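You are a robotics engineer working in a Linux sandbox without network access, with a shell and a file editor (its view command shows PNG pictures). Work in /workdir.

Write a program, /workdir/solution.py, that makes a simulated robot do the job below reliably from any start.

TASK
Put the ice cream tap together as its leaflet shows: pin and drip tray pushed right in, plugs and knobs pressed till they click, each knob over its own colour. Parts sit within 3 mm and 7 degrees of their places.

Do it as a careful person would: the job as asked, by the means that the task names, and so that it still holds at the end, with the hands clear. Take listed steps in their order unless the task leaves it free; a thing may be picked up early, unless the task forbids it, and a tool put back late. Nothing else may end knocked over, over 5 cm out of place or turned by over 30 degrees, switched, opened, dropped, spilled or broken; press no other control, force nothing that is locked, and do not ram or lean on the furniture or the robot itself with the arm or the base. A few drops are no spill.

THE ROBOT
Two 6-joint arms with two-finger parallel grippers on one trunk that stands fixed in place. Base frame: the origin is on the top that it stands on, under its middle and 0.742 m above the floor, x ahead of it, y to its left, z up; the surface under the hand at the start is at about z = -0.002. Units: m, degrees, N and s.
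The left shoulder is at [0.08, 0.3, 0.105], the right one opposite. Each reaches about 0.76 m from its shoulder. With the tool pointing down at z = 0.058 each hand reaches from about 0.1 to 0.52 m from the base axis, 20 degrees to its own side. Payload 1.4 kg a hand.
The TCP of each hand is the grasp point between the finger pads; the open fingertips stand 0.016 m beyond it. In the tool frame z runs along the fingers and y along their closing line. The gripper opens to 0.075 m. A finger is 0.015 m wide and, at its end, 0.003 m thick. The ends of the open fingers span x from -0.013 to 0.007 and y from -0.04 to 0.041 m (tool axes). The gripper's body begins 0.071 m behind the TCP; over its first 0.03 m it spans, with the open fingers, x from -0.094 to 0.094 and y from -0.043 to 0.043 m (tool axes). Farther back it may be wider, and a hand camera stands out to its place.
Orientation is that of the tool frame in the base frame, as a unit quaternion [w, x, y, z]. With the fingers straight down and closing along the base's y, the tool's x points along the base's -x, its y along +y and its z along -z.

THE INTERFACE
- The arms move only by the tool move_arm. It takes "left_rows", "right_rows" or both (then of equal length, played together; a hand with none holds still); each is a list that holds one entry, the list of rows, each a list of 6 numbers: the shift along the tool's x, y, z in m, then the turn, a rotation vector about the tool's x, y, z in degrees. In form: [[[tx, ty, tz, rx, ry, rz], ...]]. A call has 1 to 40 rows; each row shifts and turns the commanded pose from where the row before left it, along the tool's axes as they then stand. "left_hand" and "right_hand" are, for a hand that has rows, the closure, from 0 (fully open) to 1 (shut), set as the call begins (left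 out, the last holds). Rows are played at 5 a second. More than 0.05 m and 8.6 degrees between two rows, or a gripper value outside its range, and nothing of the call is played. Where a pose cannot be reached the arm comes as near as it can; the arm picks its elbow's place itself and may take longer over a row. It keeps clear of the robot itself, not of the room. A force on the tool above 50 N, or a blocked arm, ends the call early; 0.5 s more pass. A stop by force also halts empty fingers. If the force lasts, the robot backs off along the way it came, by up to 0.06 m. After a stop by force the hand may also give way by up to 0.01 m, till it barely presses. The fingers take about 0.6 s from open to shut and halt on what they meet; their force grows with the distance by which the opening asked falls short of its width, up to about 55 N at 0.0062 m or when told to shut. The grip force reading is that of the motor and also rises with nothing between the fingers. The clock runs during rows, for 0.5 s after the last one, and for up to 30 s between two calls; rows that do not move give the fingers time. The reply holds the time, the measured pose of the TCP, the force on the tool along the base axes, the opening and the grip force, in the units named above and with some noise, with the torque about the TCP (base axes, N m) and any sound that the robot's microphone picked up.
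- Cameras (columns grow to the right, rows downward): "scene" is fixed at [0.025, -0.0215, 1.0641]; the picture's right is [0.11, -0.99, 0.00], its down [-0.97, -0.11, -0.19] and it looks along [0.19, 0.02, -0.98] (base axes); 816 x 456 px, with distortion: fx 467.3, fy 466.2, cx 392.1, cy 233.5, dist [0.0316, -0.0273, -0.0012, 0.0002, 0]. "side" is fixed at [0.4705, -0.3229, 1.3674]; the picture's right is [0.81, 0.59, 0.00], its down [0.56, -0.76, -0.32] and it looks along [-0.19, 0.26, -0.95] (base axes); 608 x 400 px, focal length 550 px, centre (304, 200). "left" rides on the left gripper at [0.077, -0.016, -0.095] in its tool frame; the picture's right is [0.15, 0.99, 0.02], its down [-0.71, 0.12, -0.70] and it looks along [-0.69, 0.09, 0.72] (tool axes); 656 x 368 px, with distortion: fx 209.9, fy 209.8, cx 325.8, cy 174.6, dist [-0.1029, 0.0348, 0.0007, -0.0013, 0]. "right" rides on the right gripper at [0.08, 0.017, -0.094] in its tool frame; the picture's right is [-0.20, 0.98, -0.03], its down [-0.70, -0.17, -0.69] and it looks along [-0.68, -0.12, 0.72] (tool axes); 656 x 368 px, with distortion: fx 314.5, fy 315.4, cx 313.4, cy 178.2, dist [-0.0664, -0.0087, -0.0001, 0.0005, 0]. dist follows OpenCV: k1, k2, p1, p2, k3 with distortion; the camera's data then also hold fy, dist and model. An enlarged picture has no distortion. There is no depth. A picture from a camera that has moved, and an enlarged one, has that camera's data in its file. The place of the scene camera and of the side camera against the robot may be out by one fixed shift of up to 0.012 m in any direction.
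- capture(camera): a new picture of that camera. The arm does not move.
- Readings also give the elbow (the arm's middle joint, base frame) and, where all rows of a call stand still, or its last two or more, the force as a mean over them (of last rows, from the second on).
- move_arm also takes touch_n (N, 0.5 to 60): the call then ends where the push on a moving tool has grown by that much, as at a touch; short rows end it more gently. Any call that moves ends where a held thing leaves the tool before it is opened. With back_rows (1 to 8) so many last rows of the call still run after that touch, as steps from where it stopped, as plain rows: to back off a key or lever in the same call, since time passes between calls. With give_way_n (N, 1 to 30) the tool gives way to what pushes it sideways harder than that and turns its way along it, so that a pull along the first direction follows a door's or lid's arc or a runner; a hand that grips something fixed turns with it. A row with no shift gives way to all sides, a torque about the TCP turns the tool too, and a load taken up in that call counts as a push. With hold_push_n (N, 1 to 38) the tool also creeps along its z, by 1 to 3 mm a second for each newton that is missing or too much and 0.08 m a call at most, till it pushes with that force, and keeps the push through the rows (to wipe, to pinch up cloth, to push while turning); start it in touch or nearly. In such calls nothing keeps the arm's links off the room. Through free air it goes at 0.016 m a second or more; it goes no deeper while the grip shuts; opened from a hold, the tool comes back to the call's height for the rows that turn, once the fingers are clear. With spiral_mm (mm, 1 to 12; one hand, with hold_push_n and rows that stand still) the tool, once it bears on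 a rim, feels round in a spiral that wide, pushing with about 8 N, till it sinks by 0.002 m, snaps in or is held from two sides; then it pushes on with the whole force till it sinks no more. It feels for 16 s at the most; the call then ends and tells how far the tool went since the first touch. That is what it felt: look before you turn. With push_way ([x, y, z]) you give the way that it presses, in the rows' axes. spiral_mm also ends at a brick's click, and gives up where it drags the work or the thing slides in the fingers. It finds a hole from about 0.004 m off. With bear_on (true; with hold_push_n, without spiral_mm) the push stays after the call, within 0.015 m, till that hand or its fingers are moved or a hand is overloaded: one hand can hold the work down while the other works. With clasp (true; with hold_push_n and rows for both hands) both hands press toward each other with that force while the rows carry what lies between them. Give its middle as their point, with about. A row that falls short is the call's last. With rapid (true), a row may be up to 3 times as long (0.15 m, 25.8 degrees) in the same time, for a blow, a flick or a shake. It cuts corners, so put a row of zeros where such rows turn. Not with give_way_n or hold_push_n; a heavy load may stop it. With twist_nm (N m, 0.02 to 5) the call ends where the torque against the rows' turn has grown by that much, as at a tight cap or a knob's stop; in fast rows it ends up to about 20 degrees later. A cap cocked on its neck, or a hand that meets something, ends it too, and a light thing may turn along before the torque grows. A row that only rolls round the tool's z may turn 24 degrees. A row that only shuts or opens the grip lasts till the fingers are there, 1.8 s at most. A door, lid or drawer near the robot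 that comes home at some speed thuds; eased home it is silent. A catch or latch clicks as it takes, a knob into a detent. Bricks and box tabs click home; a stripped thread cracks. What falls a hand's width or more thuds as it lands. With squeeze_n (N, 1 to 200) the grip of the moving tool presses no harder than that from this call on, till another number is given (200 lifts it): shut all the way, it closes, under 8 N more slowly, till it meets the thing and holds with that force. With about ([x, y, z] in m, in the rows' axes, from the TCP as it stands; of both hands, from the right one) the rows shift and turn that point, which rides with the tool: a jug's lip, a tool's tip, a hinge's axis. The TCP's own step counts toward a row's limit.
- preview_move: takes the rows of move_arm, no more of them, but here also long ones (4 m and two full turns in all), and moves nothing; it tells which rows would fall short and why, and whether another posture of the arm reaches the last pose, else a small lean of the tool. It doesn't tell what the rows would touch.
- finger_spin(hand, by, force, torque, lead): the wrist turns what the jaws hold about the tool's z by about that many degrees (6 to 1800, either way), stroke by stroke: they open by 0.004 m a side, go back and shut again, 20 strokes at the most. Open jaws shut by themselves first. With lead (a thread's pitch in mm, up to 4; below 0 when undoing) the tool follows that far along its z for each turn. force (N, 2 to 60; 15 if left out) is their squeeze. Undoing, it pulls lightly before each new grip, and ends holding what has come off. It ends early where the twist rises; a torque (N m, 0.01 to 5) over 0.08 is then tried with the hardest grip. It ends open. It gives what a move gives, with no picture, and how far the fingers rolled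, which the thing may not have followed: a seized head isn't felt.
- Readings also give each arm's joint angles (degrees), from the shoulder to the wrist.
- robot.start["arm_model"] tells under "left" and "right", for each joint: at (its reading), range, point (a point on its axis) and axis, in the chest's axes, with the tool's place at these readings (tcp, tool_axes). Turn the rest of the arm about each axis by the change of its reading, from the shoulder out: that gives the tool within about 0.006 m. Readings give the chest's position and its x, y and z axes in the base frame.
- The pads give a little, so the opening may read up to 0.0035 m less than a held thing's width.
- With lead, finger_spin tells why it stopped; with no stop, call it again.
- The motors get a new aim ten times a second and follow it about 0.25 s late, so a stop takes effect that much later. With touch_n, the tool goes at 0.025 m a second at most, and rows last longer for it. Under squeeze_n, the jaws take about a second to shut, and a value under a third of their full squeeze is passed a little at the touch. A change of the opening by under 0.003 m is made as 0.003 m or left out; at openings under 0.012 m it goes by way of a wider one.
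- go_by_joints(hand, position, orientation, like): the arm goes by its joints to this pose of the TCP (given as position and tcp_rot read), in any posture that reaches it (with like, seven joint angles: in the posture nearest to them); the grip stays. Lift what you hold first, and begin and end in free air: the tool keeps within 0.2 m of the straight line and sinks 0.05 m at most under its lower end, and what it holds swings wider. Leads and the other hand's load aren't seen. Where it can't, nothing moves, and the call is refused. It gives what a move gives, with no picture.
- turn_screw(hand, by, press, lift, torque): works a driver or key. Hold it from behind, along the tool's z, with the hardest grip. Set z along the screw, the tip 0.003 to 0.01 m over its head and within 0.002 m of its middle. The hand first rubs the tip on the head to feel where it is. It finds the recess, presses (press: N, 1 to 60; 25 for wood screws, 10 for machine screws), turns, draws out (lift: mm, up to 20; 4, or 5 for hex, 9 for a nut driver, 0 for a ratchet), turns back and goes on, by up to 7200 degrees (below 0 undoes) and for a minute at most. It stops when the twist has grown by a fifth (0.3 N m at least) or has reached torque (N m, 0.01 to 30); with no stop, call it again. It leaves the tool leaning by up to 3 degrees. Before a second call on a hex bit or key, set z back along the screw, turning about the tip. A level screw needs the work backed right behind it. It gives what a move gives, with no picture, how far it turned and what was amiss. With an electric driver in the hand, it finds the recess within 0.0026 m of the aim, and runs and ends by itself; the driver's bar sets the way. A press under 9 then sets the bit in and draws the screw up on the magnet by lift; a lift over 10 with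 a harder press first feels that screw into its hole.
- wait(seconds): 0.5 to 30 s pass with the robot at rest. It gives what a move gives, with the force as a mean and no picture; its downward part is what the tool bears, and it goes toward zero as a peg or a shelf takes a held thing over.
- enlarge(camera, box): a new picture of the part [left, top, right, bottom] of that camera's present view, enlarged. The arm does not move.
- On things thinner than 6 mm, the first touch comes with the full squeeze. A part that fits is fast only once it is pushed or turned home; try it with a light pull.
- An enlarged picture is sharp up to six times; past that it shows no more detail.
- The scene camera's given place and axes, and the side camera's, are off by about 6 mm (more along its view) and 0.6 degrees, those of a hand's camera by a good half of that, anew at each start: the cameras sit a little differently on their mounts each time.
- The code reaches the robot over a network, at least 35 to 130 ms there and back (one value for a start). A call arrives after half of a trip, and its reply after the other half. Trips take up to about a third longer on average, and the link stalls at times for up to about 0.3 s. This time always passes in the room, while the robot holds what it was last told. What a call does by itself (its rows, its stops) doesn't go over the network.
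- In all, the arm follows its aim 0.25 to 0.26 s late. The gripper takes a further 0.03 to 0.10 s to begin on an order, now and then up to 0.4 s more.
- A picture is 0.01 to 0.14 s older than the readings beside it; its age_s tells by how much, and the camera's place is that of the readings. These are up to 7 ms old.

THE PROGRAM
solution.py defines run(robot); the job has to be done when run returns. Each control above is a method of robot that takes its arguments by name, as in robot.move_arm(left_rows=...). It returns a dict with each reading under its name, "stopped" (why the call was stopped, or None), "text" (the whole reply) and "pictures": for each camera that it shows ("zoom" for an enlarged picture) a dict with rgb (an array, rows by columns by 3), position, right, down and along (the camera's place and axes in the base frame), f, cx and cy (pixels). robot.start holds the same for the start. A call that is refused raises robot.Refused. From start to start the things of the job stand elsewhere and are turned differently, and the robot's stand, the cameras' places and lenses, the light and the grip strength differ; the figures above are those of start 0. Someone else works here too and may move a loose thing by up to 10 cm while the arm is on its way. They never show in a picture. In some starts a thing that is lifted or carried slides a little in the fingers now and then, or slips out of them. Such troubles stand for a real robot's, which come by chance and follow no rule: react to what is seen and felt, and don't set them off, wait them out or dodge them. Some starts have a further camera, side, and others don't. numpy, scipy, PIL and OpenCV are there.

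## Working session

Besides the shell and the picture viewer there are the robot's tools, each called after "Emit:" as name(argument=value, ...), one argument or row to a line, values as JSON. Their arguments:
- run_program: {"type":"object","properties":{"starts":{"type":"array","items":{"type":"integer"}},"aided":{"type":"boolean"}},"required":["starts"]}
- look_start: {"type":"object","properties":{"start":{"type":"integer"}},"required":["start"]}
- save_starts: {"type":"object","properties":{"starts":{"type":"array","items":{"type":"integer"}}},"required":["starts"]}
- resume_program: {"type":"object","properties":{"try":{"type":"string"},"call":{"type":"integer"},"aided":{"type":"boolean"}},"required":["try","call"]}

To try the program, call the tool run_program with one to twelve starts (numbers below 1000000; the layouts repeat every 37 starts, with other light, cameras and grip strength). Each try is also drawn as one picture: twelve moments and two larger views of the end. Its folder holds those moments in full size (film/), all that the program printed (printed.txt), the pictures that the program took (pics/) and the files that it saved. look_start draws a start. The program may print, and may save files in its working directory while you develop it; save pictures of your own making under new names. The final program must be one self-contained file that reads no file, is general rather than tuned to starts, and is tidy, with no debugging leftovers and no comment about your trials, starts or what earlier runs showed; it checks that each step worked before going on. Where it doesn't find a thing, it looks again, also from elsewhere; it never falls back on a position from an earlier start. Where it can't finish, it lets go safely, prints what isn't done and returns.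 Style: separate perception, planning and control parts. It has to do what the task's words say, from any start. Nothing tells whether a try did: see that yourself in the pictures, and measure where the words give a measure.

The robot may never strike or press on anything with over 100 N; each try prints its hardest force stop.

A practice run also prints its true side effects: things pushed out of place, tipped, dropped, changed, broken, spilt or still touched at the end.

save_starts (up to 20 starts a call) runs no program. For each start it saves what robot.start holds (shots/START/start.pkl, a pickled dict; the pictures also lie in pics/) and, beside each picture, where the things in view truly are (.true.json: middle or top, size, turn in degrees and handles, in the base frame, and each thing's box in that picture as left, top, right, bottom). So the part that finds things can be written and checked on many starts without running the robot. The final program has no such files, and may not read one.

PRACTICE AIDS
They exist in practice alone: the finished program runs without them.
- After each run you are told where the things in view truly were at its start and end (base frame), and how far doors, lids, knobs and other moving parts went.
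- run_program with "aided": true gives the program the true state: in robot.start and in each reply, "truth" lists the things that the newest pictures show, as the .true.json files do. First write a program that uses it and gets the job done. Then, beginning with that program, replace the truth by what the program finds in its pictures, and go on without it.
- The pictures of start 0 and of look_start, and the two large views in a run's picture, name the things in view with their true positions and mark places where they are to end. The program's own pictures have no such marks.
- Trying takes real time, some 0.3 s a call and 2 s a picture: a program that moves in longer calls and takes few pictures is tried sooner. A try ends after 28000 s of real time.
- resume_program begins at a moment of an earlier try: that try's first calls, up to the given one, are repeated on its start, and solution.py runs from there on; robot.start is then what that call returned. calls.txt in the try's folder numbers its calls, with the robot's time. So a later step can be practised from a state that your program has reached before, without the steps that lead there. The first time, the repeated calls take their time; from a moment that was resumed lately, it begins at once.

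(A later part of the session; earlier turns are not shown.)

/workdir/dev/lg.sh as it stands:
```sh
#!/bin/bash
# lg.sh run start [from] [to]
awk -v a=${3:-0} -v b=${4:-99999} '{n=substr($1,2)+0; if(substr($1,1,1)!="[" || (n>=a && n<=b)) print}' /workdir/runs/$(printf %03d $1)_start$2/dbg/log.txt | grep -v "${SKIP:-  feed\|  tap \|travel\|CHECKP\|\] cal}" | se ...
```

```bash
cd /workdir && cat src/g_world.py src/e_calibration.py
```

```text
from f_table import *

# ======================================================================================
# Perception: all that is known of the bench, and how new pictures change it
# ======================================================================================

PINCH = shift(10 * MM * EZ)
SEEN = 0.27
FOOT = np.array([0.037, 0.1, 0.056])


class World:
    def __init__(self, start):
        self.arms = [Arm(hand, start) for hand in HANDS]
        self.calibration = Calibration(self.arms)
        self.shapes, self.flavours, self.tap_known = tap_shapes(), None, False
        self.parts, self.overview, self.mishaps = [], None, []
        self.clutter, self.covered = np.zeros(MAP_SHAPE, np.float32), np.ones(MAP_SHAPE, bool)

    @property
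    def table(self):
        return self.calibration.state[2]

    @property
    def scale(self):
        return self.calibration.scale

    def other(self, arm):
        return self.arms[arm is self.arms[0]]

    def on_tap(self, points):
        return apply(self.calibration.tap, np.asarray(points, float) * self.scale * MM)

    def way(self, seat):
        return self.calibration.tap[:3, :3] @ seat.way

    def seat_frame(self, seat, short=0.0):
        return self.calibration.tap @ pose(seat.axes, (seat.place - seat.way * short) * self.scale * MM)

    def offset(self, seat, part):
        """How far a part is short of its seat and beside the way in (mm), and by how much it is turned."""
        frame = inverse(self.calibration.tap) @ part.frame
        home = pose(seat.axes, seat.place)
        miss = apply(frame, seat.lead * self.scale * MM) / (self.scale * MM) - apply(home, seat.lead)
        axis = 2 if part.kind.fold > 2 else 0
        turned = angle_between(frame[:3, axis], home[:3, axis])
        return -miss @ seat.way, norm(np.cross(miss, seat.way)), max(turned, angle_between(frame[:3, 2], home[:3, 2]))

    def loose(self, kind):
        return [part for part in self.parts if part.kind is kind and part.seat is None and part.in_hand is None]

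    def tap_node(self, traced=False):
        return Node(self.calibration.tap, shapes=self.shapes, scale=self.scale, traced=traced)

    def part_nodes(self, without=None):
        return [part.node(self.scale) for part in self.parts if part is not without]

    def blockers(self, without=None):
        return [self.tap_node()] + self.part_nodes(without)

    def note(self, reply):
        for arm in self.arms:
            before = arm.q
            arm.note(reply)
            self.calibration.travelled(arm, norm(arm.q - before))
            if arm.held:
                arm.held.frame = arm.tool @ arm.held.in_hand

    def heights(self, without=None):
        """The height of everything over the table, but for one part and for what the hands hold."""
        heights = self.clutter.copy()
        heights[footprint(ring(np.arange(12) * math.pi / 6) * 0.06)] = 0.03
        heights[footprint(self.on_tap(BASE))] = PLATE * MM * self.tap_known
        nodes = [self.tap_node()] * self.tap_known
        nodes += [part.node(self.scale) for part in self.parts if part is not without and part.in_hand is None]
        for node in nodes:
            centre, radius = ball_around(tuple(node.shapes))
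            centre = apply(node.frame, centre * self.scale * MM)
            cells = np.argwhere(footprint(centre + corners((-1, -1, 0), (1, 1, 0)) * radius * self.scale * MM))
            eye = centre * [1, 1, 0] + EZ * (self.table + 20)
            tops = 20 * (1 - first_hit([node], eye, place_of(cells, self.table) - eye))
            np.maximum.at(heights, tuple(cells.T), tops)
        return heights

    # The tap and the arms

    def learn_cameras(self, views):
        for arm in self.arms:
            own = [view for view in views if view.arm is arm]
            arm.white = colour_cast(own)
            for view in own:
                view.rgb /= arm.white.astype(np.float32)
            self.calibration.set_bracket(arm, find_bracket(arm, own))

    def sight_tap(self, view, play, frame=None, blockers=()):
        """The sighting of the tap in a view, as a list of one or none."""
        view.anchor(play)
        tap = Node(self.calibration.tap if frame is None else frame, shapes=self.shapes, scale=self.scale)
        fit([view], [tap] + list(blockers), min(play, 5 * MM), 0.3 * MM)
        marks = [tap] + [node for node in blockers if node.traced]
        tap.support = sum(node.support * node.points for node in marks) / sum(node.points + 1e-9 for node in marks)
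        tap.points = sum(node.points for node in marks)
        if tap.points > 50: log('  tap', view.arm.hand, round(tap.support, 2), tap.points, (self.calibration.miss(self.calibration.state, view.sighting(tap)) / [MM, MM, MM, DEG, DEG, DEG]).round(1))  # DEV
        return [view.sighting(tap)] * (tap.support > 0.36 and tap.points > 50)

    def absorb(self, sightings, rounds=2):
        """Refines the calibration; the parts in the tap go with the tap."""
        before = self.calibration.tap
        self.calibration.absorb(sightings, rounds)
        self.carry_with_tap(before)

    def carry_with_tap(self, before):
        for part in self.parts:
            if part.seat:
                part.frame = self.calibration.tap @ inverse(before) @ part.frame

    def match_tap(self, view):
        """The tap's rough pose from its edges in one view, sought around where it stood. It may be None."""
        tap, best = self.calibration.tap, (0.3, None)
        for x, y in itertools.product((-0.07, 0, 0.07), repeat=2):
            middle = self.on_tap((0, 0, TOP - 10)) + [x, y, 0]
            if not view.shows(view.project(middle), 20):
                continue
            matcher = Matcher(view, middle, 0.05, 0.16, 3 * MM)
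            for turn in np.arange(-35, 36, 7) * DEG:
                node = Node(shift([x, y, 0]) @ tap @ spin(turn), shapes=self.shapes, scale=self.scale)
                score, move = matcher.best([node], [node])
                if score > best[0]:
                    best = score, shift(view.on_level(view.project(middle + move), middle[2]) - middle) @ node.frame
        return best[1]

    def find_tap(self, views):
        """Finds the tap wherever it stands. Tells whether it was seen."""
        sightings, frame = [], None
        for view in views:
            view.anchor()
            rough = frame if len(sightings) > 1 else self.match_tap(view) if self.overview else None
            rough = spot_tap(view, self.table, self.scale) if self.overview is None else rough
            found = [] if rough is None else self.sight_tap(view, 20 * MM, rough)
            sightings, frame = sightings + found, rough if found else frame
        if sightings:
            before = self.calibration.tap
            self.calibration.state[[0, 1, 3]] = *frame[:2, 3], heading(frame[:3, 0])
            self.calibration.loosen_tap(0.05)
            self.carry_with_tap(before)
            self.absorb(sightings, 6)
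            self.tap_known = True
        return bool(sightings)

    def track_tap(self, views, play=4 * MM, blockers=()):
        """Refines the calibration by those views that show the tap. Tells how many did."""
        fixed = [part for part in self.parts if part.kind in (VALVE, PLUG) and part.seat and part.seat.done]
        blockers = [part.node(self.scale) for part in self.parts if part not in fixed] + list(blockers)
        blockers += [Node(self.seat_frame(part.seat), np.array([0.25, 0.25, 0.5, 0, 0, 0]) * MM, part.kind.shapes, self.scale)
                     for part in fixed]
        sightings = [found for view in views for found in self.sight_tap(view, play, blockers=blockers)]
        if self.overview and sightings and min(map(self.calibration.slip, sightings)) > 2.5 * MM:
            self.calibration.loosen_tap(0.01)
        self.absorb(sightings, 2 + 2 * (len(views) > 2))
        for view in views:
            view.anchor()
        return len(sightings)

    def read_labels(self, views):
        """The flavours of the three labels from left to right, or None where the views leave it open."""
        likes, blockers = np.zeros((3, 3)), self.blockers()
        spots = np.array([(FRONT - 1, y, TOP - 24.3 + z) for y in range(-20, 21, 4) for z in (-11, -8, 8, 11)])
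        for view, (row, y) in itertools.product(views, enumerate(ROWS)):
            points, eye = self.on_tap(spots + EY * y), view.camera.frame[:3, 3]
            pixels = view.project(points)
            shown = view.shows(pixels) & (first_hit(blockers + view.gripper, eye, points - eye) > 1)
            if unit(points[0] - eye) @ self.calibration.tap[:3, 0] > 0.25:
                likes[row] += [np.mean(likeness(sample(view.rgb, pixels), flavour) * shown) for flavour in FLAVOURS]
        rated = sorted((likes[range(3), order].sum(), order) for order in itertools.permutations(range(3)))
        if rated[-1][0] > 1.3 * rated[-2][0] + 0.3:
            self.flavours = [FLAVOURS[k] for k in rated[-1][1]]
            self.shapes = tap_shapes(self.flavours)
        return self.flavours

    # The table

    def take_stock(self, views):
        """Starts afresh with the loose parts that a round of views shows."""
        self.overview = Overview(views, self.tap_node(), self.table)
        self.parts = [part for part in self.parts if part.seat]
        for kind in STOCK:
            wanted = self.missing(kind)
            if wanted:
                rests = [0] if kind is LEVER else range(len(kind.rests))
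                self.parts += find_parts(self.overview, kind, wanted, self.scale, self.explained(3 * MM), rests)[:wanted]
        self.draw_map()

    def missing(self, kind):
        return STOCK[kind] - sum(part.kind is kind for part in self.parts)

    def explained(self, margin):
        mask = footprint(self.on_tap(BASE), margin)
        for arm in self.arms:
            mask |= footprint(arm.kinematics.base + corners(-FOOT, FOOT), margin)
        for part in self.parts:
            mask |= footprint(part.skin(self.scale), margin)
        return mask

    def draw_map(self):
        self.clutter, self.covered = self.overview.heights(self.explained(13 * MM))
        for arm in self.arms:
            foot = footprint(arm.kinematics.base + ring(np.arange(12) * math.pi / 6) * [0.08, 0.14, 0])
            self.clutter[foot] = np.minimum(self.clutter[foot], 0.02)

    def recognise(self, kind, views, place, radius, expected=None):
        """The part of this kind that close views show near a place on the table, or None."""
        blockers = self.blockers(expected)
        part = match_part(kind, views, np.array([*place[:2], self.table]), radius, self.scale, blockers,
                          range(len(kind.rests)))
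        if expected:
            same = refine_part(expected, views, self.scale, blockers, 5 * MM)
            part = same if same.support > part.support - 0.02 else part
        log('recognise', kind.name, round(part.support, 2), part.rest, part.middle(self.scale), expected and (round(same.support, 2), (twist_between(expected.frame, part.frame) / [MM, MM, MM, DEG, DEG, DEG]).round(1)))  # DEV
        show('rec', views, [part.node(self.scale, [])] + blockers)  # DEV
        return part if part.support > 0.4 else None

    # Parts in a hand and in the tap

    def watch_held(self, views, slack):
        """Refines how the part lies in the hand that took the first view. `slack` (1 at most) is how
        unsure that is. Tells how well the views bear it out."""
        arm = views[0].arm
        part, best = arm.held, None
        spread = np.array([4 * MM, 0.7 * MM, 4 * MM, 2 * DEG, 8 * DEG, 2 * DEG]) * (0.15 if part.kind is TRAY else 1)
        own_spread = np.array([0, 0, 0, 0, 0, 10 * DEG * (part.kind is LEVER)])
        guesses = [(0, 3 + 4 * slack, slack), (0, 12, 1)] + [(tilt, 8, 1) for tilt in (-15, 15, -35, 35)]
        for count, (tilt, reach, leeway) in enumerate(guesses):
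            for view in views:
                view.anchor(0.5 * MM * (len(views) > 1))
            grip = Node(PINCH @ pose(rot_about(1, tilt * DEG)), spread * leeway, parent=views[0].tool)
            held = Node(inverse(PINCH) @ part.in_hand, own_spread * leeway, part.kind.shapes, self.scale, parent=grip)
            held.shaded = True
            scene = [self.tap_node(len(views) > 1)] + self.part_nodes(part)
            fit(views, [held] + scene, reach * MM)
            if best is None or held.support > best.support + 0.05:
                best = held
            if count and best.support > 0.45:
                break
        log('held', round(best.support, 2), best.points, (twist_between(inverse(PINCH), inverse(PINCH) @ inverse(arm.tool_at(views[0].q)) @ best.frame @ inverse(part.in_hand)) / [MM, MM, MM, DEG, DEG, DEG]).round(1))  # DEV
        show('held', views, [best] + scene)  # DEV
        if best.support > SEEN:
            part.in_hand = inverse(arm.tool_at(views[0].q)) @ best.frame
            part.frame = arm.tool @ part.in_hand
        return best.support

    def watch_seated(self, seat, views):
        """Refines where a part sits that was put in its seat. Tells whether the views show it."""
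        part, best = seat.part, None
        way, short = self.way(seat), self.offset(seat, seat.part)[0]
        home = min(self.seat_frame(seat) @ part.kind.turns, key=lambda frame: norm(frame - part.frame))
        guesses = [(home, 0.35)] + [(shift(way * advance * self.scale * MM) @ part.frame, 1.0)
                                    for advance in sorted(np.arange(short, -8, -5), key=abs)[:14]]
        blockers = self.blockers(part)
        for frame, play in guesses:
            spread = np.column_stack([np.diag([1.5 * MM] * 3 + [3 * DEG] * 3) * play, np.r_[way @ frame[:3, :3] * 0.01, 0, 0, 0]])
            node = Node(frame, spread, part.kind.shapes, self.scale)
            node.shaded = part.kind is TRAY
            fit(views, [node] + blockers, 4 * MM)
            if best is None or node.support > best.support + 0.01:
                best = node
        seen = best.support > (0.4 if part.kind is LEVER else SEEN)
        if seen:
            part.frame = best.frame
        log('seated', round(best.support, 2), best.points, np.array(self.offset(seat, part)) / [1, 1, DEG])  # DEV
        show('seated', views, [best] + blockers)  # DEV
        return seen
from c_models import *
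from d_fit import *

# ======================================================================================
# Perception: where the hands and their cameras truly are, learnt from pictures of the tap
# ======================================================================================


def camera_pose(picture):
    u, _, v = np.linalg.svd(np.array([picture['right'], picture['down'], picture['along']], float).T)
    return pose(u @ v, picture['position'])


class Arm:
    """What an arm reads, and how its true pose differs from that."""

    # The errors: joint offsets, joint play that fades as the arm moves on, sag under the arm's own
    # weight, the twist of the arm's foot, and the twist of the camera on its bracket.
    OFFSET, PLAY, SAG, FOOT, BRACKET = (slice(k, k + 6) for k in range(0, 30, 6))
    SPREAD = np.concatenate([np.array([1.5, 1.5, 1.5, 3, 3, 4]) * DEG, np.array([1, 1, 1, 2, 2, 2]) * 0.08 * DEG,
                             np.array([0.01, 0.2, 0.2, 0.6, 0.6, 0.6]) * DEG,
                             [3 * MM] * 3, [0.7 * DEG] * 3, [4 * MM] * 3, [0.4 * DEG] * 3])
    LINK_WEIGHTS = np.array([0, 10, 9, 4.5, 4, 7])

    def __init__(self, hand, start):
        self.hand, self.lens = hand, start['pictures'][hand]
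        self.mirror = np.ones(6) if hand == 'left' else np.array([-1.0, 1, 1, 1, -1, -1])
        self.kinematics = Kinematics(start['arm_model'][hand], np.array(start['chest position']))
        self.errors, self.white, self.held = np.zeros(len(self.SPREAD)), np.ones(3), None
        self.note(start)
        self.bracket = inverse(self.read) @ camera_pose(self.lens)

    def note(self, reply):
        w, x, y, z = reply[self.hand + '_tcp_rot']
        tool = pose(Rotation.from_quat([x, y, z, w]).as_matrix(), reply[self.hand + '_position'])
        self.q = self.kinematics.posture(reply[self.hand + '_joint angles'], tool)
        self.read = self.kinematics.forward(self.q)
        assert norm((tool - self.read)[:3, 3]) < 0.002, (tool, self.read)  # DEV
        self.width = reply[self.hand + '_width']
        self.force = np.array(reply[self.hand + '_force'])

    def bend(self, q, errors):
        """True joint angles less the read ones."""
        tool, points, axes = self.kinematics.chain(q)
        centres = (points + np.concatenate([points[..., 1:, :], tool[..., None, :3, 3]], -2)) / 2
        moments = np.flip(np.cumsum(np.flip(centres * self.LINK_WEIGHTS[:, None], -2), -2), -2)
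        levers = moments - points * np.cumsum(self.LINK_WEIGHTS[::-1])[::-1, None]
        torques = levers[..., 0] * axes[..., 1] - levers[..., 1] * axes[..., 0]
        return errors[self.OFFSET] + errors[self.PLAY] + errors[self.SAG] * torques

    def foot(self, errors):
        return shift(self.kinematics.base) @ small_motion(errors[self.FOOT]) @ shift(-self.kinematics.base)

    def tool_at(self, q, errors=None):
        errors = self.errors if errors is None else errors
        return self.foot(errors) @ self.kinematics.forward(q + self.bend(q, errors))

    def mount(self, errors=None):
        return self.bracket @ small_motion((self.errors if errors is None else errors)[self.BRACKET])

    def joints_for(self, tools, rounds=2):
        """The joint readings at which the tool truly has these poses, and the room left to a limit."""
        tools = inverse(self.foot(self.errors)) @ tools
        q, room = self.kinematics.solve(tools, self.bend(np.array([0, 0.3, 0, 1, 0, 0]), self.errors))
        for _ in range(rounds):
            q, room = self.kinematics.solve(tools, self.bend(q, self.errors))
        return q, room

    @property
    def tool(self):
        return self.tool_at(self.q)


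class Calibration:
    """One estimate, with its covariance, of the tap's place, turn and size and of both arms' errors."""

    NOISE = np.diag([0.15 * MM] * 3 + [0.04 * DEG] * 3) ** 2

    def __init__(self, arms):
        count = len(Arm.SPREAD)
        self.span = {arm: slice(5 + i * count, 5 + (i + 1) * count) for i, arm in enumerate(arms)}
        self.state = np.concatenate([[0, 0, 0, 0, 1.0]] + [arm.errors for arm in arms])
        self.covariance = np.diag(np.concatenate([[1, 1, 0.01, 3, 0.05]] + [Arm.SPREAD] * len(arms)) ** 2)
        for arm in arms:
            arm.errors = self.state[self.span[arm]]

    @property
    def tap(self):
        return pose(rot_about(2, self.state[3]), self.state[:3])

    @property
    def scale(self):
        return float(self.state[4])

    def indices(self, arm, which):
        return np.arange(len(self.state))[self.span[arm]][which]

    def set_bracket(self, arm, camera):
        at = self.indices(arm, Arm.BRACKET)
        self.state[at] = twist_between(arm.bracket, camera.frame)
        self.covariance[np.ix_(at, at)] = camera.covariance[:6, :6] + 9 * self.NOISE

    def travelled(self, arm, angle):
        at, kept = self.indices(arm, Arm.PLAY), math.exp(-angle / 0.8)
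        self.state[at] *= kept
        self.covariance[at] *= kept
        self.covariance[:, at] *= kept
        self.covariance[at, at] += (1 - kept ** 2) * Arm.SPREAD[Arm.PLAY] ** 2

    def loosen_tap(self, distance):
        self.covariance[[0, 1, 3], [0, 1, 3]] += np.array([distance, distance, distance / 0.1]) ** 2

    def miss(self, state, sighting):
        """The twist from where a camera was seen to be, against the tap, to where a state puts it."""
        arm, q, seen, _ = sighting
        errors = state[self.span[arm]]
        camera = inverse(pose(rot_about(2, state[3]), state[:3])) @ arm.tool_at(q, errors) @ arm.mount(errors)
        camera[:3, 3] /= state[4]
        return twist_between(seen, camera)

    def slip(self, sighting):
        """How far a sighting puts a corner of the tap from where it is thought to be."""
        seen, top = sighting[2], corners((FRONT, -90, TOP), (-FRONT, 90, TOP)) * MM
        change = seen @ small_motion(self.miss(self.state, sighting)) @ inverse(seen)
        return np.linalg.norm((apply(change, top) - top)[:, :2], axis=1).max()

    def absorb(self, sightings, rounds=2):
        """Takes in sightings: arm, joint readings, camera pose against a tap of usual size, its covariance."""
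        state, prior = self.state.copy(), np.linalg.inv(self.covariance)
        normal = prior
        for turn in range(rounds):
            normal, target = prior.copy(), prior @ (self.state - state)
            for sighting in sightings:
                miss, slopes = self.miss(state, sighting), np.zeros((6, len(state)))
                for k in np.r_[:5, self.span[sighting[0]]]:
                    slopes[:, k] = (self.miss(state + 1e-6 * (np.arange(len(state)) == k), sighting) - miss) / 1e-6
                stale = norm(sighting[1] - sighting[0].q) > 3 * DEG
                weight = np.linalg.inv(sighting[3] + self.NOISE * (20 if stale else 1))
                if turn >= rounds / 2:
                    weight /= 1 + miss @ weight @ miss / 30
                normal += slopes.T @ weight @ slopes
                target -= slopes.T @ weight @ miss
            state += np.linalg.solve(normal, target)
        self.state[:], self.covariance = state, np.linalg.inv(normal)


def hand_nodes(tool, width):
    """A hand's node and those of its fingers, as things that block the view."""
    return [tool] + [Node(shift(EY * side * width / 2), shapes=shapes, parent=tool, traced=False)
                     for side, shapes in FINGERS.items()]


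class HandView(View):
    """A picture from a hand's camera, with both hands where they then were."""

    def __init__(self, arm, picture, other):
        super().__init__(picture, arm.white, None)
        self.arm, self.width = arm, arm.width
        self.q = arm.kinematics.solve(camera_pose(picture) @ inverse(arm.bracket))[0]
        self.other_hand = hand_nodes(Node(other.tool, shapes=PALM + WRIST, traced=False), other.width)
        self.anchor()

    def anchor(self, play=0.0):
        """Puts the camera where the arm's model has it, free to be off by about `play` (m)."""
        mount = self.arm.mount()
        self.camera = Node(self.arm.tool_at(self.q) @ mount, [play] * 3 + [5 * play] * 3)
        self.tool = Node(inverse(mount), shapes=PALM, parent=self.camera, traced=False)
        self.gripper = hand_nodes(self.tool, self.width) + self.other_hand

    def sighting(self, tap):
        seen = inverse(tap.frame) @ self.camera.frame
        seen[:3, 3] /= tap.scale
        return self.arm, self.q, seen, self.camera.covariance[:6, :6]


def colour_cast(views):
    """The colour that these views give to what is grey, which most of a room is."""
    colours = np.concatenate([view.rgb[::6, ::6].reshape(-1, 3) for view in views])
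    colours = colours[(colours.mean(1) > np.median(colours) * 0.7) & (colours.max(1) < 250)]
    return np.median(colours / colours.mean(1, keepdims=True), 0)


def find_bracket(arm, views):
    """The camera's pose on the tool, from the fingers as views with different backgrounds show them."""
    camera = Node(arm.bracket, Arm.SPREAD[Arm.BRACKET])
    plain = copy.copy(views[0])
    plain.camera, plain.rgb = camera, sum(view.rgb for view in views) / len(views)
    fingers = [Node(shift(EY * side * plain.width / 2), shapes=shapes) for side, shapes in FINGERS.items()]
    fit([plain], fingers, 10 * MM)
    return camera


def dark_discs(view, height):
    """Place and radius of the dark, round patches in a view, taken to lie at that height."""
    grey, found = view.rgb.mean(2), []
    bright = cv2.blur(cv2.dilate(grey, np.ones((61, 61))), (31, 31))
    for outline in cv2.findContours((grey < 0.42 * bright).astype(np.uint8), cv2.RETR_LIST, cv2.CHAIN_APPROX_NONE)[0]:
        if len(outline) >= 12:
            flat = (view.on_level(outline[:, 0], height)[:, :2] / MM).astype(np.float32)
            (x, y), radius = cv2.minEnclosingCircle(flat)
            if 4 < radius < 20 and cv2.contourArea(flat) > 0.5 * math.pi * radius ** 2:
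                found.append((x * MM + 1j * y * MM, radius * MM))
    return np.array([f[0] for f in found], complex), np.array([f[1] for f in found])


def spot_tap(view, table, scale):
    """The tap's rough pose from the pattern of its five holes in one view, or None."""
    height = table + TOP * scale * MM
    places, radii = dark_discs(view, height)
    holes, best = (HOLES[:, 0] + 1j * HOLES[:, 1]) * scale * MM, None
    for (i, j), (a, b) in itertools.product(itertools.permutations(range(len(places)), 2), ((0, 2), (0, 4), (2, 3))):
        turn = (places[j] - places[i]) / (holes[b] - holes[a])
        if not 0.75 < abs(turn) < 1.3:
            continue
        origin = places[i] - turn * holes[a]
        misses = np.hypot(np.abs((origin + turn * holes)[:, None] - places),
                          1.5 * (HOLES[:, 2:] * scale * MM * abs(turn) - radii)).min(1) / (6 * MM)
        score = np.minimum(misses, 1.5).sum()
        if (misses < 1).sum() >= 4 and (best is None or score < best[0]):
            best = score, origin, turn
    if best is None:
        return None
    _, origin, turn = best
    eye = view.camera.frame[:3, 3]
    top = eye + (np.array([origin.real, origin.imag, height]) - eye) / abs(turn)
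    return pose(rot_about(2, np.angle(turn)), top - EZ * TOP * scale * MM)
```

```bash
cd /workdir && SKIP=zzzz dev/lg.sh 20 1 | grep -v travel | head -60; ls runs/020_start1 runs/020_start1/dbg
```

```text
[42 81s] tap left 0.37 304 [259.7 -262.9 -65.1 1.4 3.3 -4.5]
[42 81s] tap left 0.33 401 [115.6 -325. -119.5 1.9 5.3 -5.1]
[42 81s] tap right 0.68 621 [-288.2 -304.6 -21.6 -3.2 2.3 -1.9]
[42 81s] tap right 0.78 372 [403.9 -26.8 53.8 2.3 -0.3 -3.4]
[56 124s] tap left 0.4 489 [-18.2 -33.5 22.2 -1.3 0.1 -2.6]
[56 124s] tap right 0.76 476 [2.2 -1.3 5. -0.7 -0.5 -0.2]
[56 124s] tap left 0.24 312 [3.3 1.6 6.6 0.7 -0.4 0.1]
[56 124s] tap left 0.21 377 [-0.4 2. -1. 0.3 0.1 0.2]
[56 124s] tap left 0.34 82 [0.1 -0.1 0.3 0.2 -0.2 -0.9]
[56 124s] tap left 0.23 452 [2.4 0.8 -0.5 0.3 -1.7 0.4]
[56 124s] tap left 0.19 247 [1.1 1.3 -0.4 0.2 -0.6 0.8]
[56 124s] tap right 0.41 143 [0. 2.2 -1.9 -0.8 0.2 -0.4]
[56 124s] tap right 0.39 628 [0.1 -1.2 0.4 -0.1 -0. -0.1]
[56 124s] tap right 0.46 260 [0.8 1.6 0.9 0.2 0. 0.2]
[56 124s] tap right 0.36 396 [-5.2 0.7 0. -0.1 0.6 0.4]
[56 124s] tap right 0.42 52 [-0.2 0. -0.5 0.1 -0.1 0.1]
[56 124s] tap left 0.42 323 [2.3 -0. 0.9 0. -0.4 1.2]
[56 124s] tap left 0.22 507 [0.4 2.2 0.8 1. -0.9 1.2]
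[56 124s] tap left 0.77 495 [10. -10.4 3.9 -2. -2.5 -1.4]
[56 124s] tap right 0.45 287 [1.6 3.7 -0.9 -0.5 0. -0. ]
[56 124s] tap right 0.24 566 [0.8 0.3 -1.9 -0.3 -0.6 -0.3]
[56 124s] tap right 0.76 475 [0.2 -0.4 -0.1 -0.1 -0.1 0. ]
[56 124s] cal [0.388 0.058 -0.006 0.095 1.026] [2.2 -0.9 1.7 0.5 -1.1 1. -0. -0.2 -0.2 1. 0.7 0.7 0. -2. 0.8 1.5 1.7 0.2 0.7 -0. -0.4 2.5 -0.4 1. -0.8 -0.3 0.2 2.2 2.6 1.
[56 124s] stock [('drip ', 0.67), ('valve', 0.31), ('vanil', 0.31), ('pin', 0.48), ('lever', 0.47), ('lever', 0.42), ('lever', 0.32)]
[60 162s] recognise valve 0.17 1 [0.295 -0.35 0.007] (0.04, ([-8.8, -41.6, 12.8, -50.1, 79.5, 50.4]))
[64 173s] recognise vanilla knob 0.16 0 [0.554 -0.711 0.007] (0.11, ([-0. , -4.3, -8.5, -0.8, -0. , -0. ]))
[69 187s] recognise pin 0.48 0 [0.326 -0.16 0.004] (0.48, ([-0.5, -1.2, -0.8, -1.3, 0.2, 0.1]))
[73 200s] recognise lever 0.43 0 [0.399 -0.08 0.006] (0.35, ([5.2, -7.6, -0. , -0. , 0.1, -1.1]))
[77 212s] recognise lever 0.38 0 [0.349 -0.219 0.007] (0.33, ([4.5, 3.7, 0. , 0. , -0.1, 2.6]))
[81 226s] recognise lever 0.34 3 [0.566 -0.03 0.006] (0.26, ([3.4, 1.4, 12. , -83. , -59.2, -83. ]))
[85 240s] recognise valve 0.2 0 [0.127 0.117 0.038] None
[90 257s] recognise valve 0.15 0 [0.167 0.262 0.038] None
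[94 265s] recognise valve 0.1 0 [0.554 0.335 0.038] None
[98 276s] recognise valve 0.17 1 [0.293 -0.346 0.007] None
[102 284s] recognise plug 0.14 0 [0.395 -0.202 0.004] None
[106 294s] recognise plug 0.15 0 [0.208 0.274 0.005] None
[110 303s] recognise plug 0.12 0 [0.313 -0.217 0.005] None
[114 311s] recognise plug 0.12 0 [0.495 0.39 0.005] None
[118 320s] recognise vanilla knob 0.29 0 [0.387 0.283 0.007] None
[122 328s] recognise vanilla knob 0.13 0 [0.374 -0.206 0.007] None
[126 336s] recognise vanilla knob 0.1 0 [0.38 -0.227 0.007] None
[130 344s] recognise vanilla knob 0.16 0 [0.318 -0.213 0.007] None
[134 353s] recognise berry knob 0.25 0 [0.365 0.213 0.007] None
[138 364s] recognise berry knob 0.11 0 [0.282 -0.554 0.007] None
[142 372s] recognise cocoa knob 0.39 0 [0.435 0.248 0.006] None
[146 381s] recognise cocoa knob 0.16 0 [0.329 -0.552 0.006] None
[150 391s] recognise cocoa knob 0.18 0 [0.282 -0.558 0.007] None
[154 399s] recognise cocoa knob 0.18 0 [0.282 -0.593 0.007] None
[158 412s] recognise lever 0.34 0 [0.391 -0.075 0.007] None
[162 422s] recognise lever 0.29 3 [0.196 -0.056 0.006] None
[166 432s] recognise lever 0.4 0 [0.353 -0.219 0.007] None
[170 444s] recognise lever 0.24 0 [0.305 -0.258 0.006] None
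[170 444s] CHECKPOINT real 460 cpu 140 pics 80
[170 444s] SETBACK a part is not in sight
[212 531s] tap left 0.64 112 [0.8 0.4 6.3 -0.8 -0.3 -1.7]
[212 531s] tap left 0.28 437 [3. -1.1 2.3 -0.7 -0.4 -0.8]
[212 531s] tap left 0.66 360 [1. 5.9 5.8 2.7 -0.6 -1.1]
[212 531s] tap left 0.15 460 [-0.1 -4.1 9.2 0.2 -1.2 0.6]
[212 531s] tap left 0.14 176 [-1.1 0.6 -4.1 -0.5 -0.2 0.4]
[212 531s] tap right 0.37 616 [1.1 -0. 1.2 0.4 -0.2 -0.4]
runs/020_start1:
calls.txt
dbg
film
film.png
pics
printed.txt
solution.py

runs/020_start1/dbg:
0056_survey.pkl
0060_rec.jpg
0060_recognise.pkl
0064_rec.jpg
0064_recognise.pkl
0069_rec.jpg
0069_recognise.pkl
0073_rec.jpg
0073_recognise.pkl
0077_rec.jpg
0077_recognise.pkl
0081_rec.jpg
0081_recognise.pkl
0085_rec.jpg
0085_recognise.pkl
0090_rec.jpg
0090_recognise.pkl
0094_rec.jpg
0094_recognise.pkl
0098_rec.jpg
0098_recognise.pkl
0102_rec.jpg
0102_recognise.pkl
0106_rec.jpg
0106_recognise.pkl
0110_rec.jpg
0110_recognise.pkl
0114_rec.jpg
0114_recognise.pkl
0118_rec.jpg
0118_recognise.pkl
0122_rec.jpg
0122_recognise.pkl
0126_rec.jpg
0126_recognise.pkl
0130_rec.jpg
0130_recognise.pkl
0134_rec.jpg
0134_recognise.pkl
0138_rec.jpg
0138_recognise.pkl
0142_rec.jpg
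0142_recognise.pkl
0146_rec.jpg
0146_recognise.pkl
0150_rec.jpg
0150_recognise.pkl
0154_rec.jpg
0154_recognise.pkl
0158_rec.jpg
0158_recognise.pkl
0162_rec.jpg
0162_recognise.pkl
0166_rec.jpg
0166_recognise.pkl
0170_ck.pkl
0170_map.png
0170_rec.jpg
0170_recognise.pkl
calls.txt
log.txt
```

```bash
cd /workdir && cat dev/harness.py dev/m.py dev/ed.py; cat dev/sf.py | head -50; ls dev
```

```text
# ---- DEV harness ----
import pickle, os, sys, time, traceback, types, gzip
np.set_printoptions(precision=3, suppress=True, linewidth=220)
H = types.SimpleNamespace(n=0, t=0.0, f=None, t0=time.time(), pics=0, opts=__OPTS__, seats=0)


def log(*a):
    if H.f: print(f'[{H.n} {H.t:.0f}s]', *a, file=H.f, flush=True)
    else: print(*a)


class _P(pickle.Pickler):
    def persistent_id(self, o):
        if isinstance(o, Kind): return ('kind', o.name)
        if isinstance(o, Wrapped): return ('robot', 0)
        if isinstance(o, type) and globals().get(o.__name__) is o and o.__module__ == World.__module__: return ('cls', o.__name__)
        return None
    def reducer_override(self, o):
        if isinstance(o, np.ndarray) and o.dtype == np.float32 and o.ndim == 3 and o.shape[2] == 3 and o.size > 50000:
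            return np.asarray, (o.astype(np.float16), 'float32')
        return NotImplemented


class _U(pickle.Unpickler):
    def persistent_load(self, k):
        return {x.name: x for x in STOCK}[k[1]] if k[0] == 'kind' else None if k[0] == 'robot' else globals()[k[1]]


def dump(tag, o):
    if H.f:
        with open(f'dbg/{H.n:04d}_{tag}.pkl', 'wb') as f: _P(f).dump(o)


def undump(path):
    return _U(open(path, 'rb')).load()


def slim(world):
    w = copy.copy(world)
    if w.overview: w.overview = types.SimpleNamespace(blockers=w.overview.blockers)
    return w


def checkpoint(job):
    o = job.world.overview
    job.world.overview = slim(job.world).overview
    job.at = H.t
    dump('ck', job)
    job.world.overview = o
    log('CHECKPOINT real %.0f cpu %.0f pics %d' % (time.time() - H.t0, time.process_time(), H.pics))
    if H.seats >= H.opts.get('stop', 999) or H.t > H.opts.get('tmax', 2600): raise SystemExit
    H.seats += 1


def show(tag, views, nodes):
    if not H.f and not H.opts.get('show'): return
    out = []
    for view in views:
        im = np.ascontiguousarray(np.clip(view.rgb[..., ::-1], 0, 255).astype(np.uint8))
        for node in nodes:
            if node.traced:
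                t = Trace(view, node, nodes, 1.2 * MM)
                if len(t.points): t.measure(0.4 * MM)
                for p, f in zip(t.pixels, t.fit): cv2.circle(im, tuple(int(x) for x in p * 16), 22, (0, 255, 0) if f > .25 else (0, 0, 255), -1, cv2.LINE_AA, 4)
        out.append(cv2.resize(im, None, fx=480 / im.shape[0], fy=480 / im.shape[0], interpolation=cv2.INTER_AREA)[:480])
    cv2.imwrite(f'dbg/{H.n:04d}_{tag}.jpg' if H.f else H.opts['show'], np.hstack(out))


def show_map(world):
    h = world.heights()
    im = cv2.applyColorMap(np.clip(h / .28 * 255, 0, 255).astype(np.uint8), cv2.COLORMAP_TURBO)
    im[h < .002] = 225; im[(h < .002) & world.covered] = 170
    cv2.imwrite(f'dbg/{H.n:04d}_map.png' if H.f else 'tmp/m.png', im[60:368, 72:580][::-1, ::-1])


class Wrapped:
    def __init__(self, robot):
        self.robot, self.start, self.Refused = robot, robot.start, robot.Refused
        self.calls = open('dbg/calls.txt', 'w')

    def __getattr__(self, name):
        def call(**k):
            r = getattr(self.robot, name)(**k)
            H.n += 1; H.t = r.get('t', H.t); H.pics += name in ('enlarge', 'capture')
            print(H.n, name, r['text'].replace('\n', ' | '), file=self.calls, flush=True)
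            extra = {a: b for a, b in r.items() if not a.startswith(('left_', 'right_', 'chest', 'left joints', 'right joints')) and a not in ('t', 'text', 'pictures') and b}
            if extra: log('!!', name, extra)
            return r
        return call


def _spied(name):
    plain = getattr(World, name)
    def spy(self, *a, **k):
        if H.opts.get('spy', 1): dump(name, (slim(self), a, k))
        return plain(self, *a, **k)
    setattr(World, name, spy)


for _name in ('recognise', 'watch_held', 'watch_seated'): _spied(_name)
_run = run


def run(robot):
    cv2.setNumThreads(1)
    os.makedirs('dbg', exist_ok=True)
    H.f, H.t0, robot = open('dbg/log.txt', 'w'), time.time(), Wrapped(robot)
    try:
        if H.opts.get('resume') and robot.start['t'] > 1:
            paths = ['/workdir/runs/%03d_start%d/dbg/%04d_ck.pkl' % tuple(map(int, p.split(':'))) for p in H.opts['resume'].split(',')]
            job, path = min(((undump(p), p) for p in paths), key=lambda jp: sum(norm(a.read[:3, 3] - robot.start[a.hand + '_position']) for a in jp[0].world.arms) if 'left_position' in robot.start else abs(getattr(jp[0], 'at', 0) - robot.start['t']))
            H.n = 0 + int(os.path.basename(path)[:4])
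            log('resumed', path, robot.start['t'], list(robot.start))
            for d in job.drivers.values(): d.robot = robot
            job.robot = robot
            for old, new in zip(sum(job.steps, []), sum(leaflet_steps(job.world.flavours), [])):
                old.__dict__.update({k: v for k, v in new.__dict__.items() if k not in old.__dict__ or k not in ('part', 'done', 'clicked')})
            if 'left_position' in robot.start: job.world.note(robot.start)
            try:
                job.assemble(); job.finish()
            except Setback as e:
                job.note_setback(e)
                if H.opts.get('go', 1): job.work()
        else:
            _run(robot)
    except SystemExit:
        pass
    except Exception:
        log(traceback.format_exc()); print(traceback.format_exc().strip().split("\n")[-1])
    log('END real %.0f cpu %.0f pics %d' % (time.time() - H.t0, time.process_time(), H.pics))
import sys,cv2,numpy as np,os
# m.py height maxwidth files
h,W=int(sys.argv[1]),int(sys.argv[2]);rows=[[]];x=0
if os.path.exists('/workdir/tmp/m.png'): os.remove('/workdir/tmp/m.png')
for f in sys.argv[3:]:
    im=cv2.imread(f);s=min(h/im.shape[0],W/im.shape[1]);im=cv2.resize(im,(int(im.shape[1]*s),int(im.shape[0]*s)),interpolation=cv2.INTER_AREA);im=np.pad(im,((0,h-im.shape[0]),(0,0),(0,0)))
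    n=(f.split('start')[1].split('/')[0]+':' if 'start' in f else '')+os.path.basename(f)[:-4]
    cv2.putText(im,n,(3,14),0,0.45,(0,0,0),3);cv2.putText(im,n,(3,14),0,0.45,(0,255,255),1)
    if x+im.shape[1]>W: rows.append([]);x=0
    rows[-1].append(im);x+=im.shape[1]
rows=[np.hstack(r) for r in rows];w=max(r.shape[1] for r in rows)
cv2.imwrite('/workdir/tmp/m.png',np.vstack([np.pad(r,((0,0),(0,w-r.shape[1]),(0,0))) for r in rows]))
def sub(f,a,b,n=1):
    f='/workdir/src/'+f+'.py' if '/' not in f else f;s=open(f).read()
    assert s.count(a)>=1,(f,'missing',a[:70]);assert n==0 or s.count(a)==n,(f,s.count(a),a[:70])
    open(f,'w').write(s.replace(a,b))
def between(f,a,b,new):
    f='/workdir/src/'+f+'.py' if '/' not in f else f;s=open(f).read()
    assert s.count(a)==1,(f,s.count(a),a);i=s.index(a);j=len(s) if b is None else s.index(b,i+1)
    open(f,'w').write(s[:i]+new+s[j:])
import sys;sys.path.insert(0,'/workdir/dev')
from sol import *
import sol,glob
src=open('/workdir/dev/shapefit.py').read()
exec(src[src.index('def draw'):src.index('def white_of')])
def held_set(f,tag='P'):
    w,a,k=undump(f);views=a[0];arm=views[0].arm;part=arm.held
    w.watch_held(*a)
    for v in views: v.anchor(.7*MM)
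    n=Node(part.frame,[3*MM]*3+[5*DEG]*3,part.kind.shapes,w.scale);n.kind=tag;n.shaded=True
    return views,[n,w.tap_node(True)]+w.part_nodes(part)+views[0].gripper
def seated_set(f,tag='P'):
    w,a,k=undump(f);seat,views=a;part=seat.part
    w.watch_seated(*a)
    for v in views: v.anchor(.7*MM)
    n=Node(part.frame,[3*MM]*3+[5*DEG]*3,part.kind.shapes,w.scale);n.kind=tag;n.shaded=True
    return views,[n,w.tap_node(True)]+w.part_nodes(part)+views[0].gripper
__pycache__
basic.py
ed.py
harness.py
lg.sh
lint.py
m.py
mont.py
off.py
sf.py
shapefit.py
sol.py
sum.sh
sv.py
tri.py
vis.py
```

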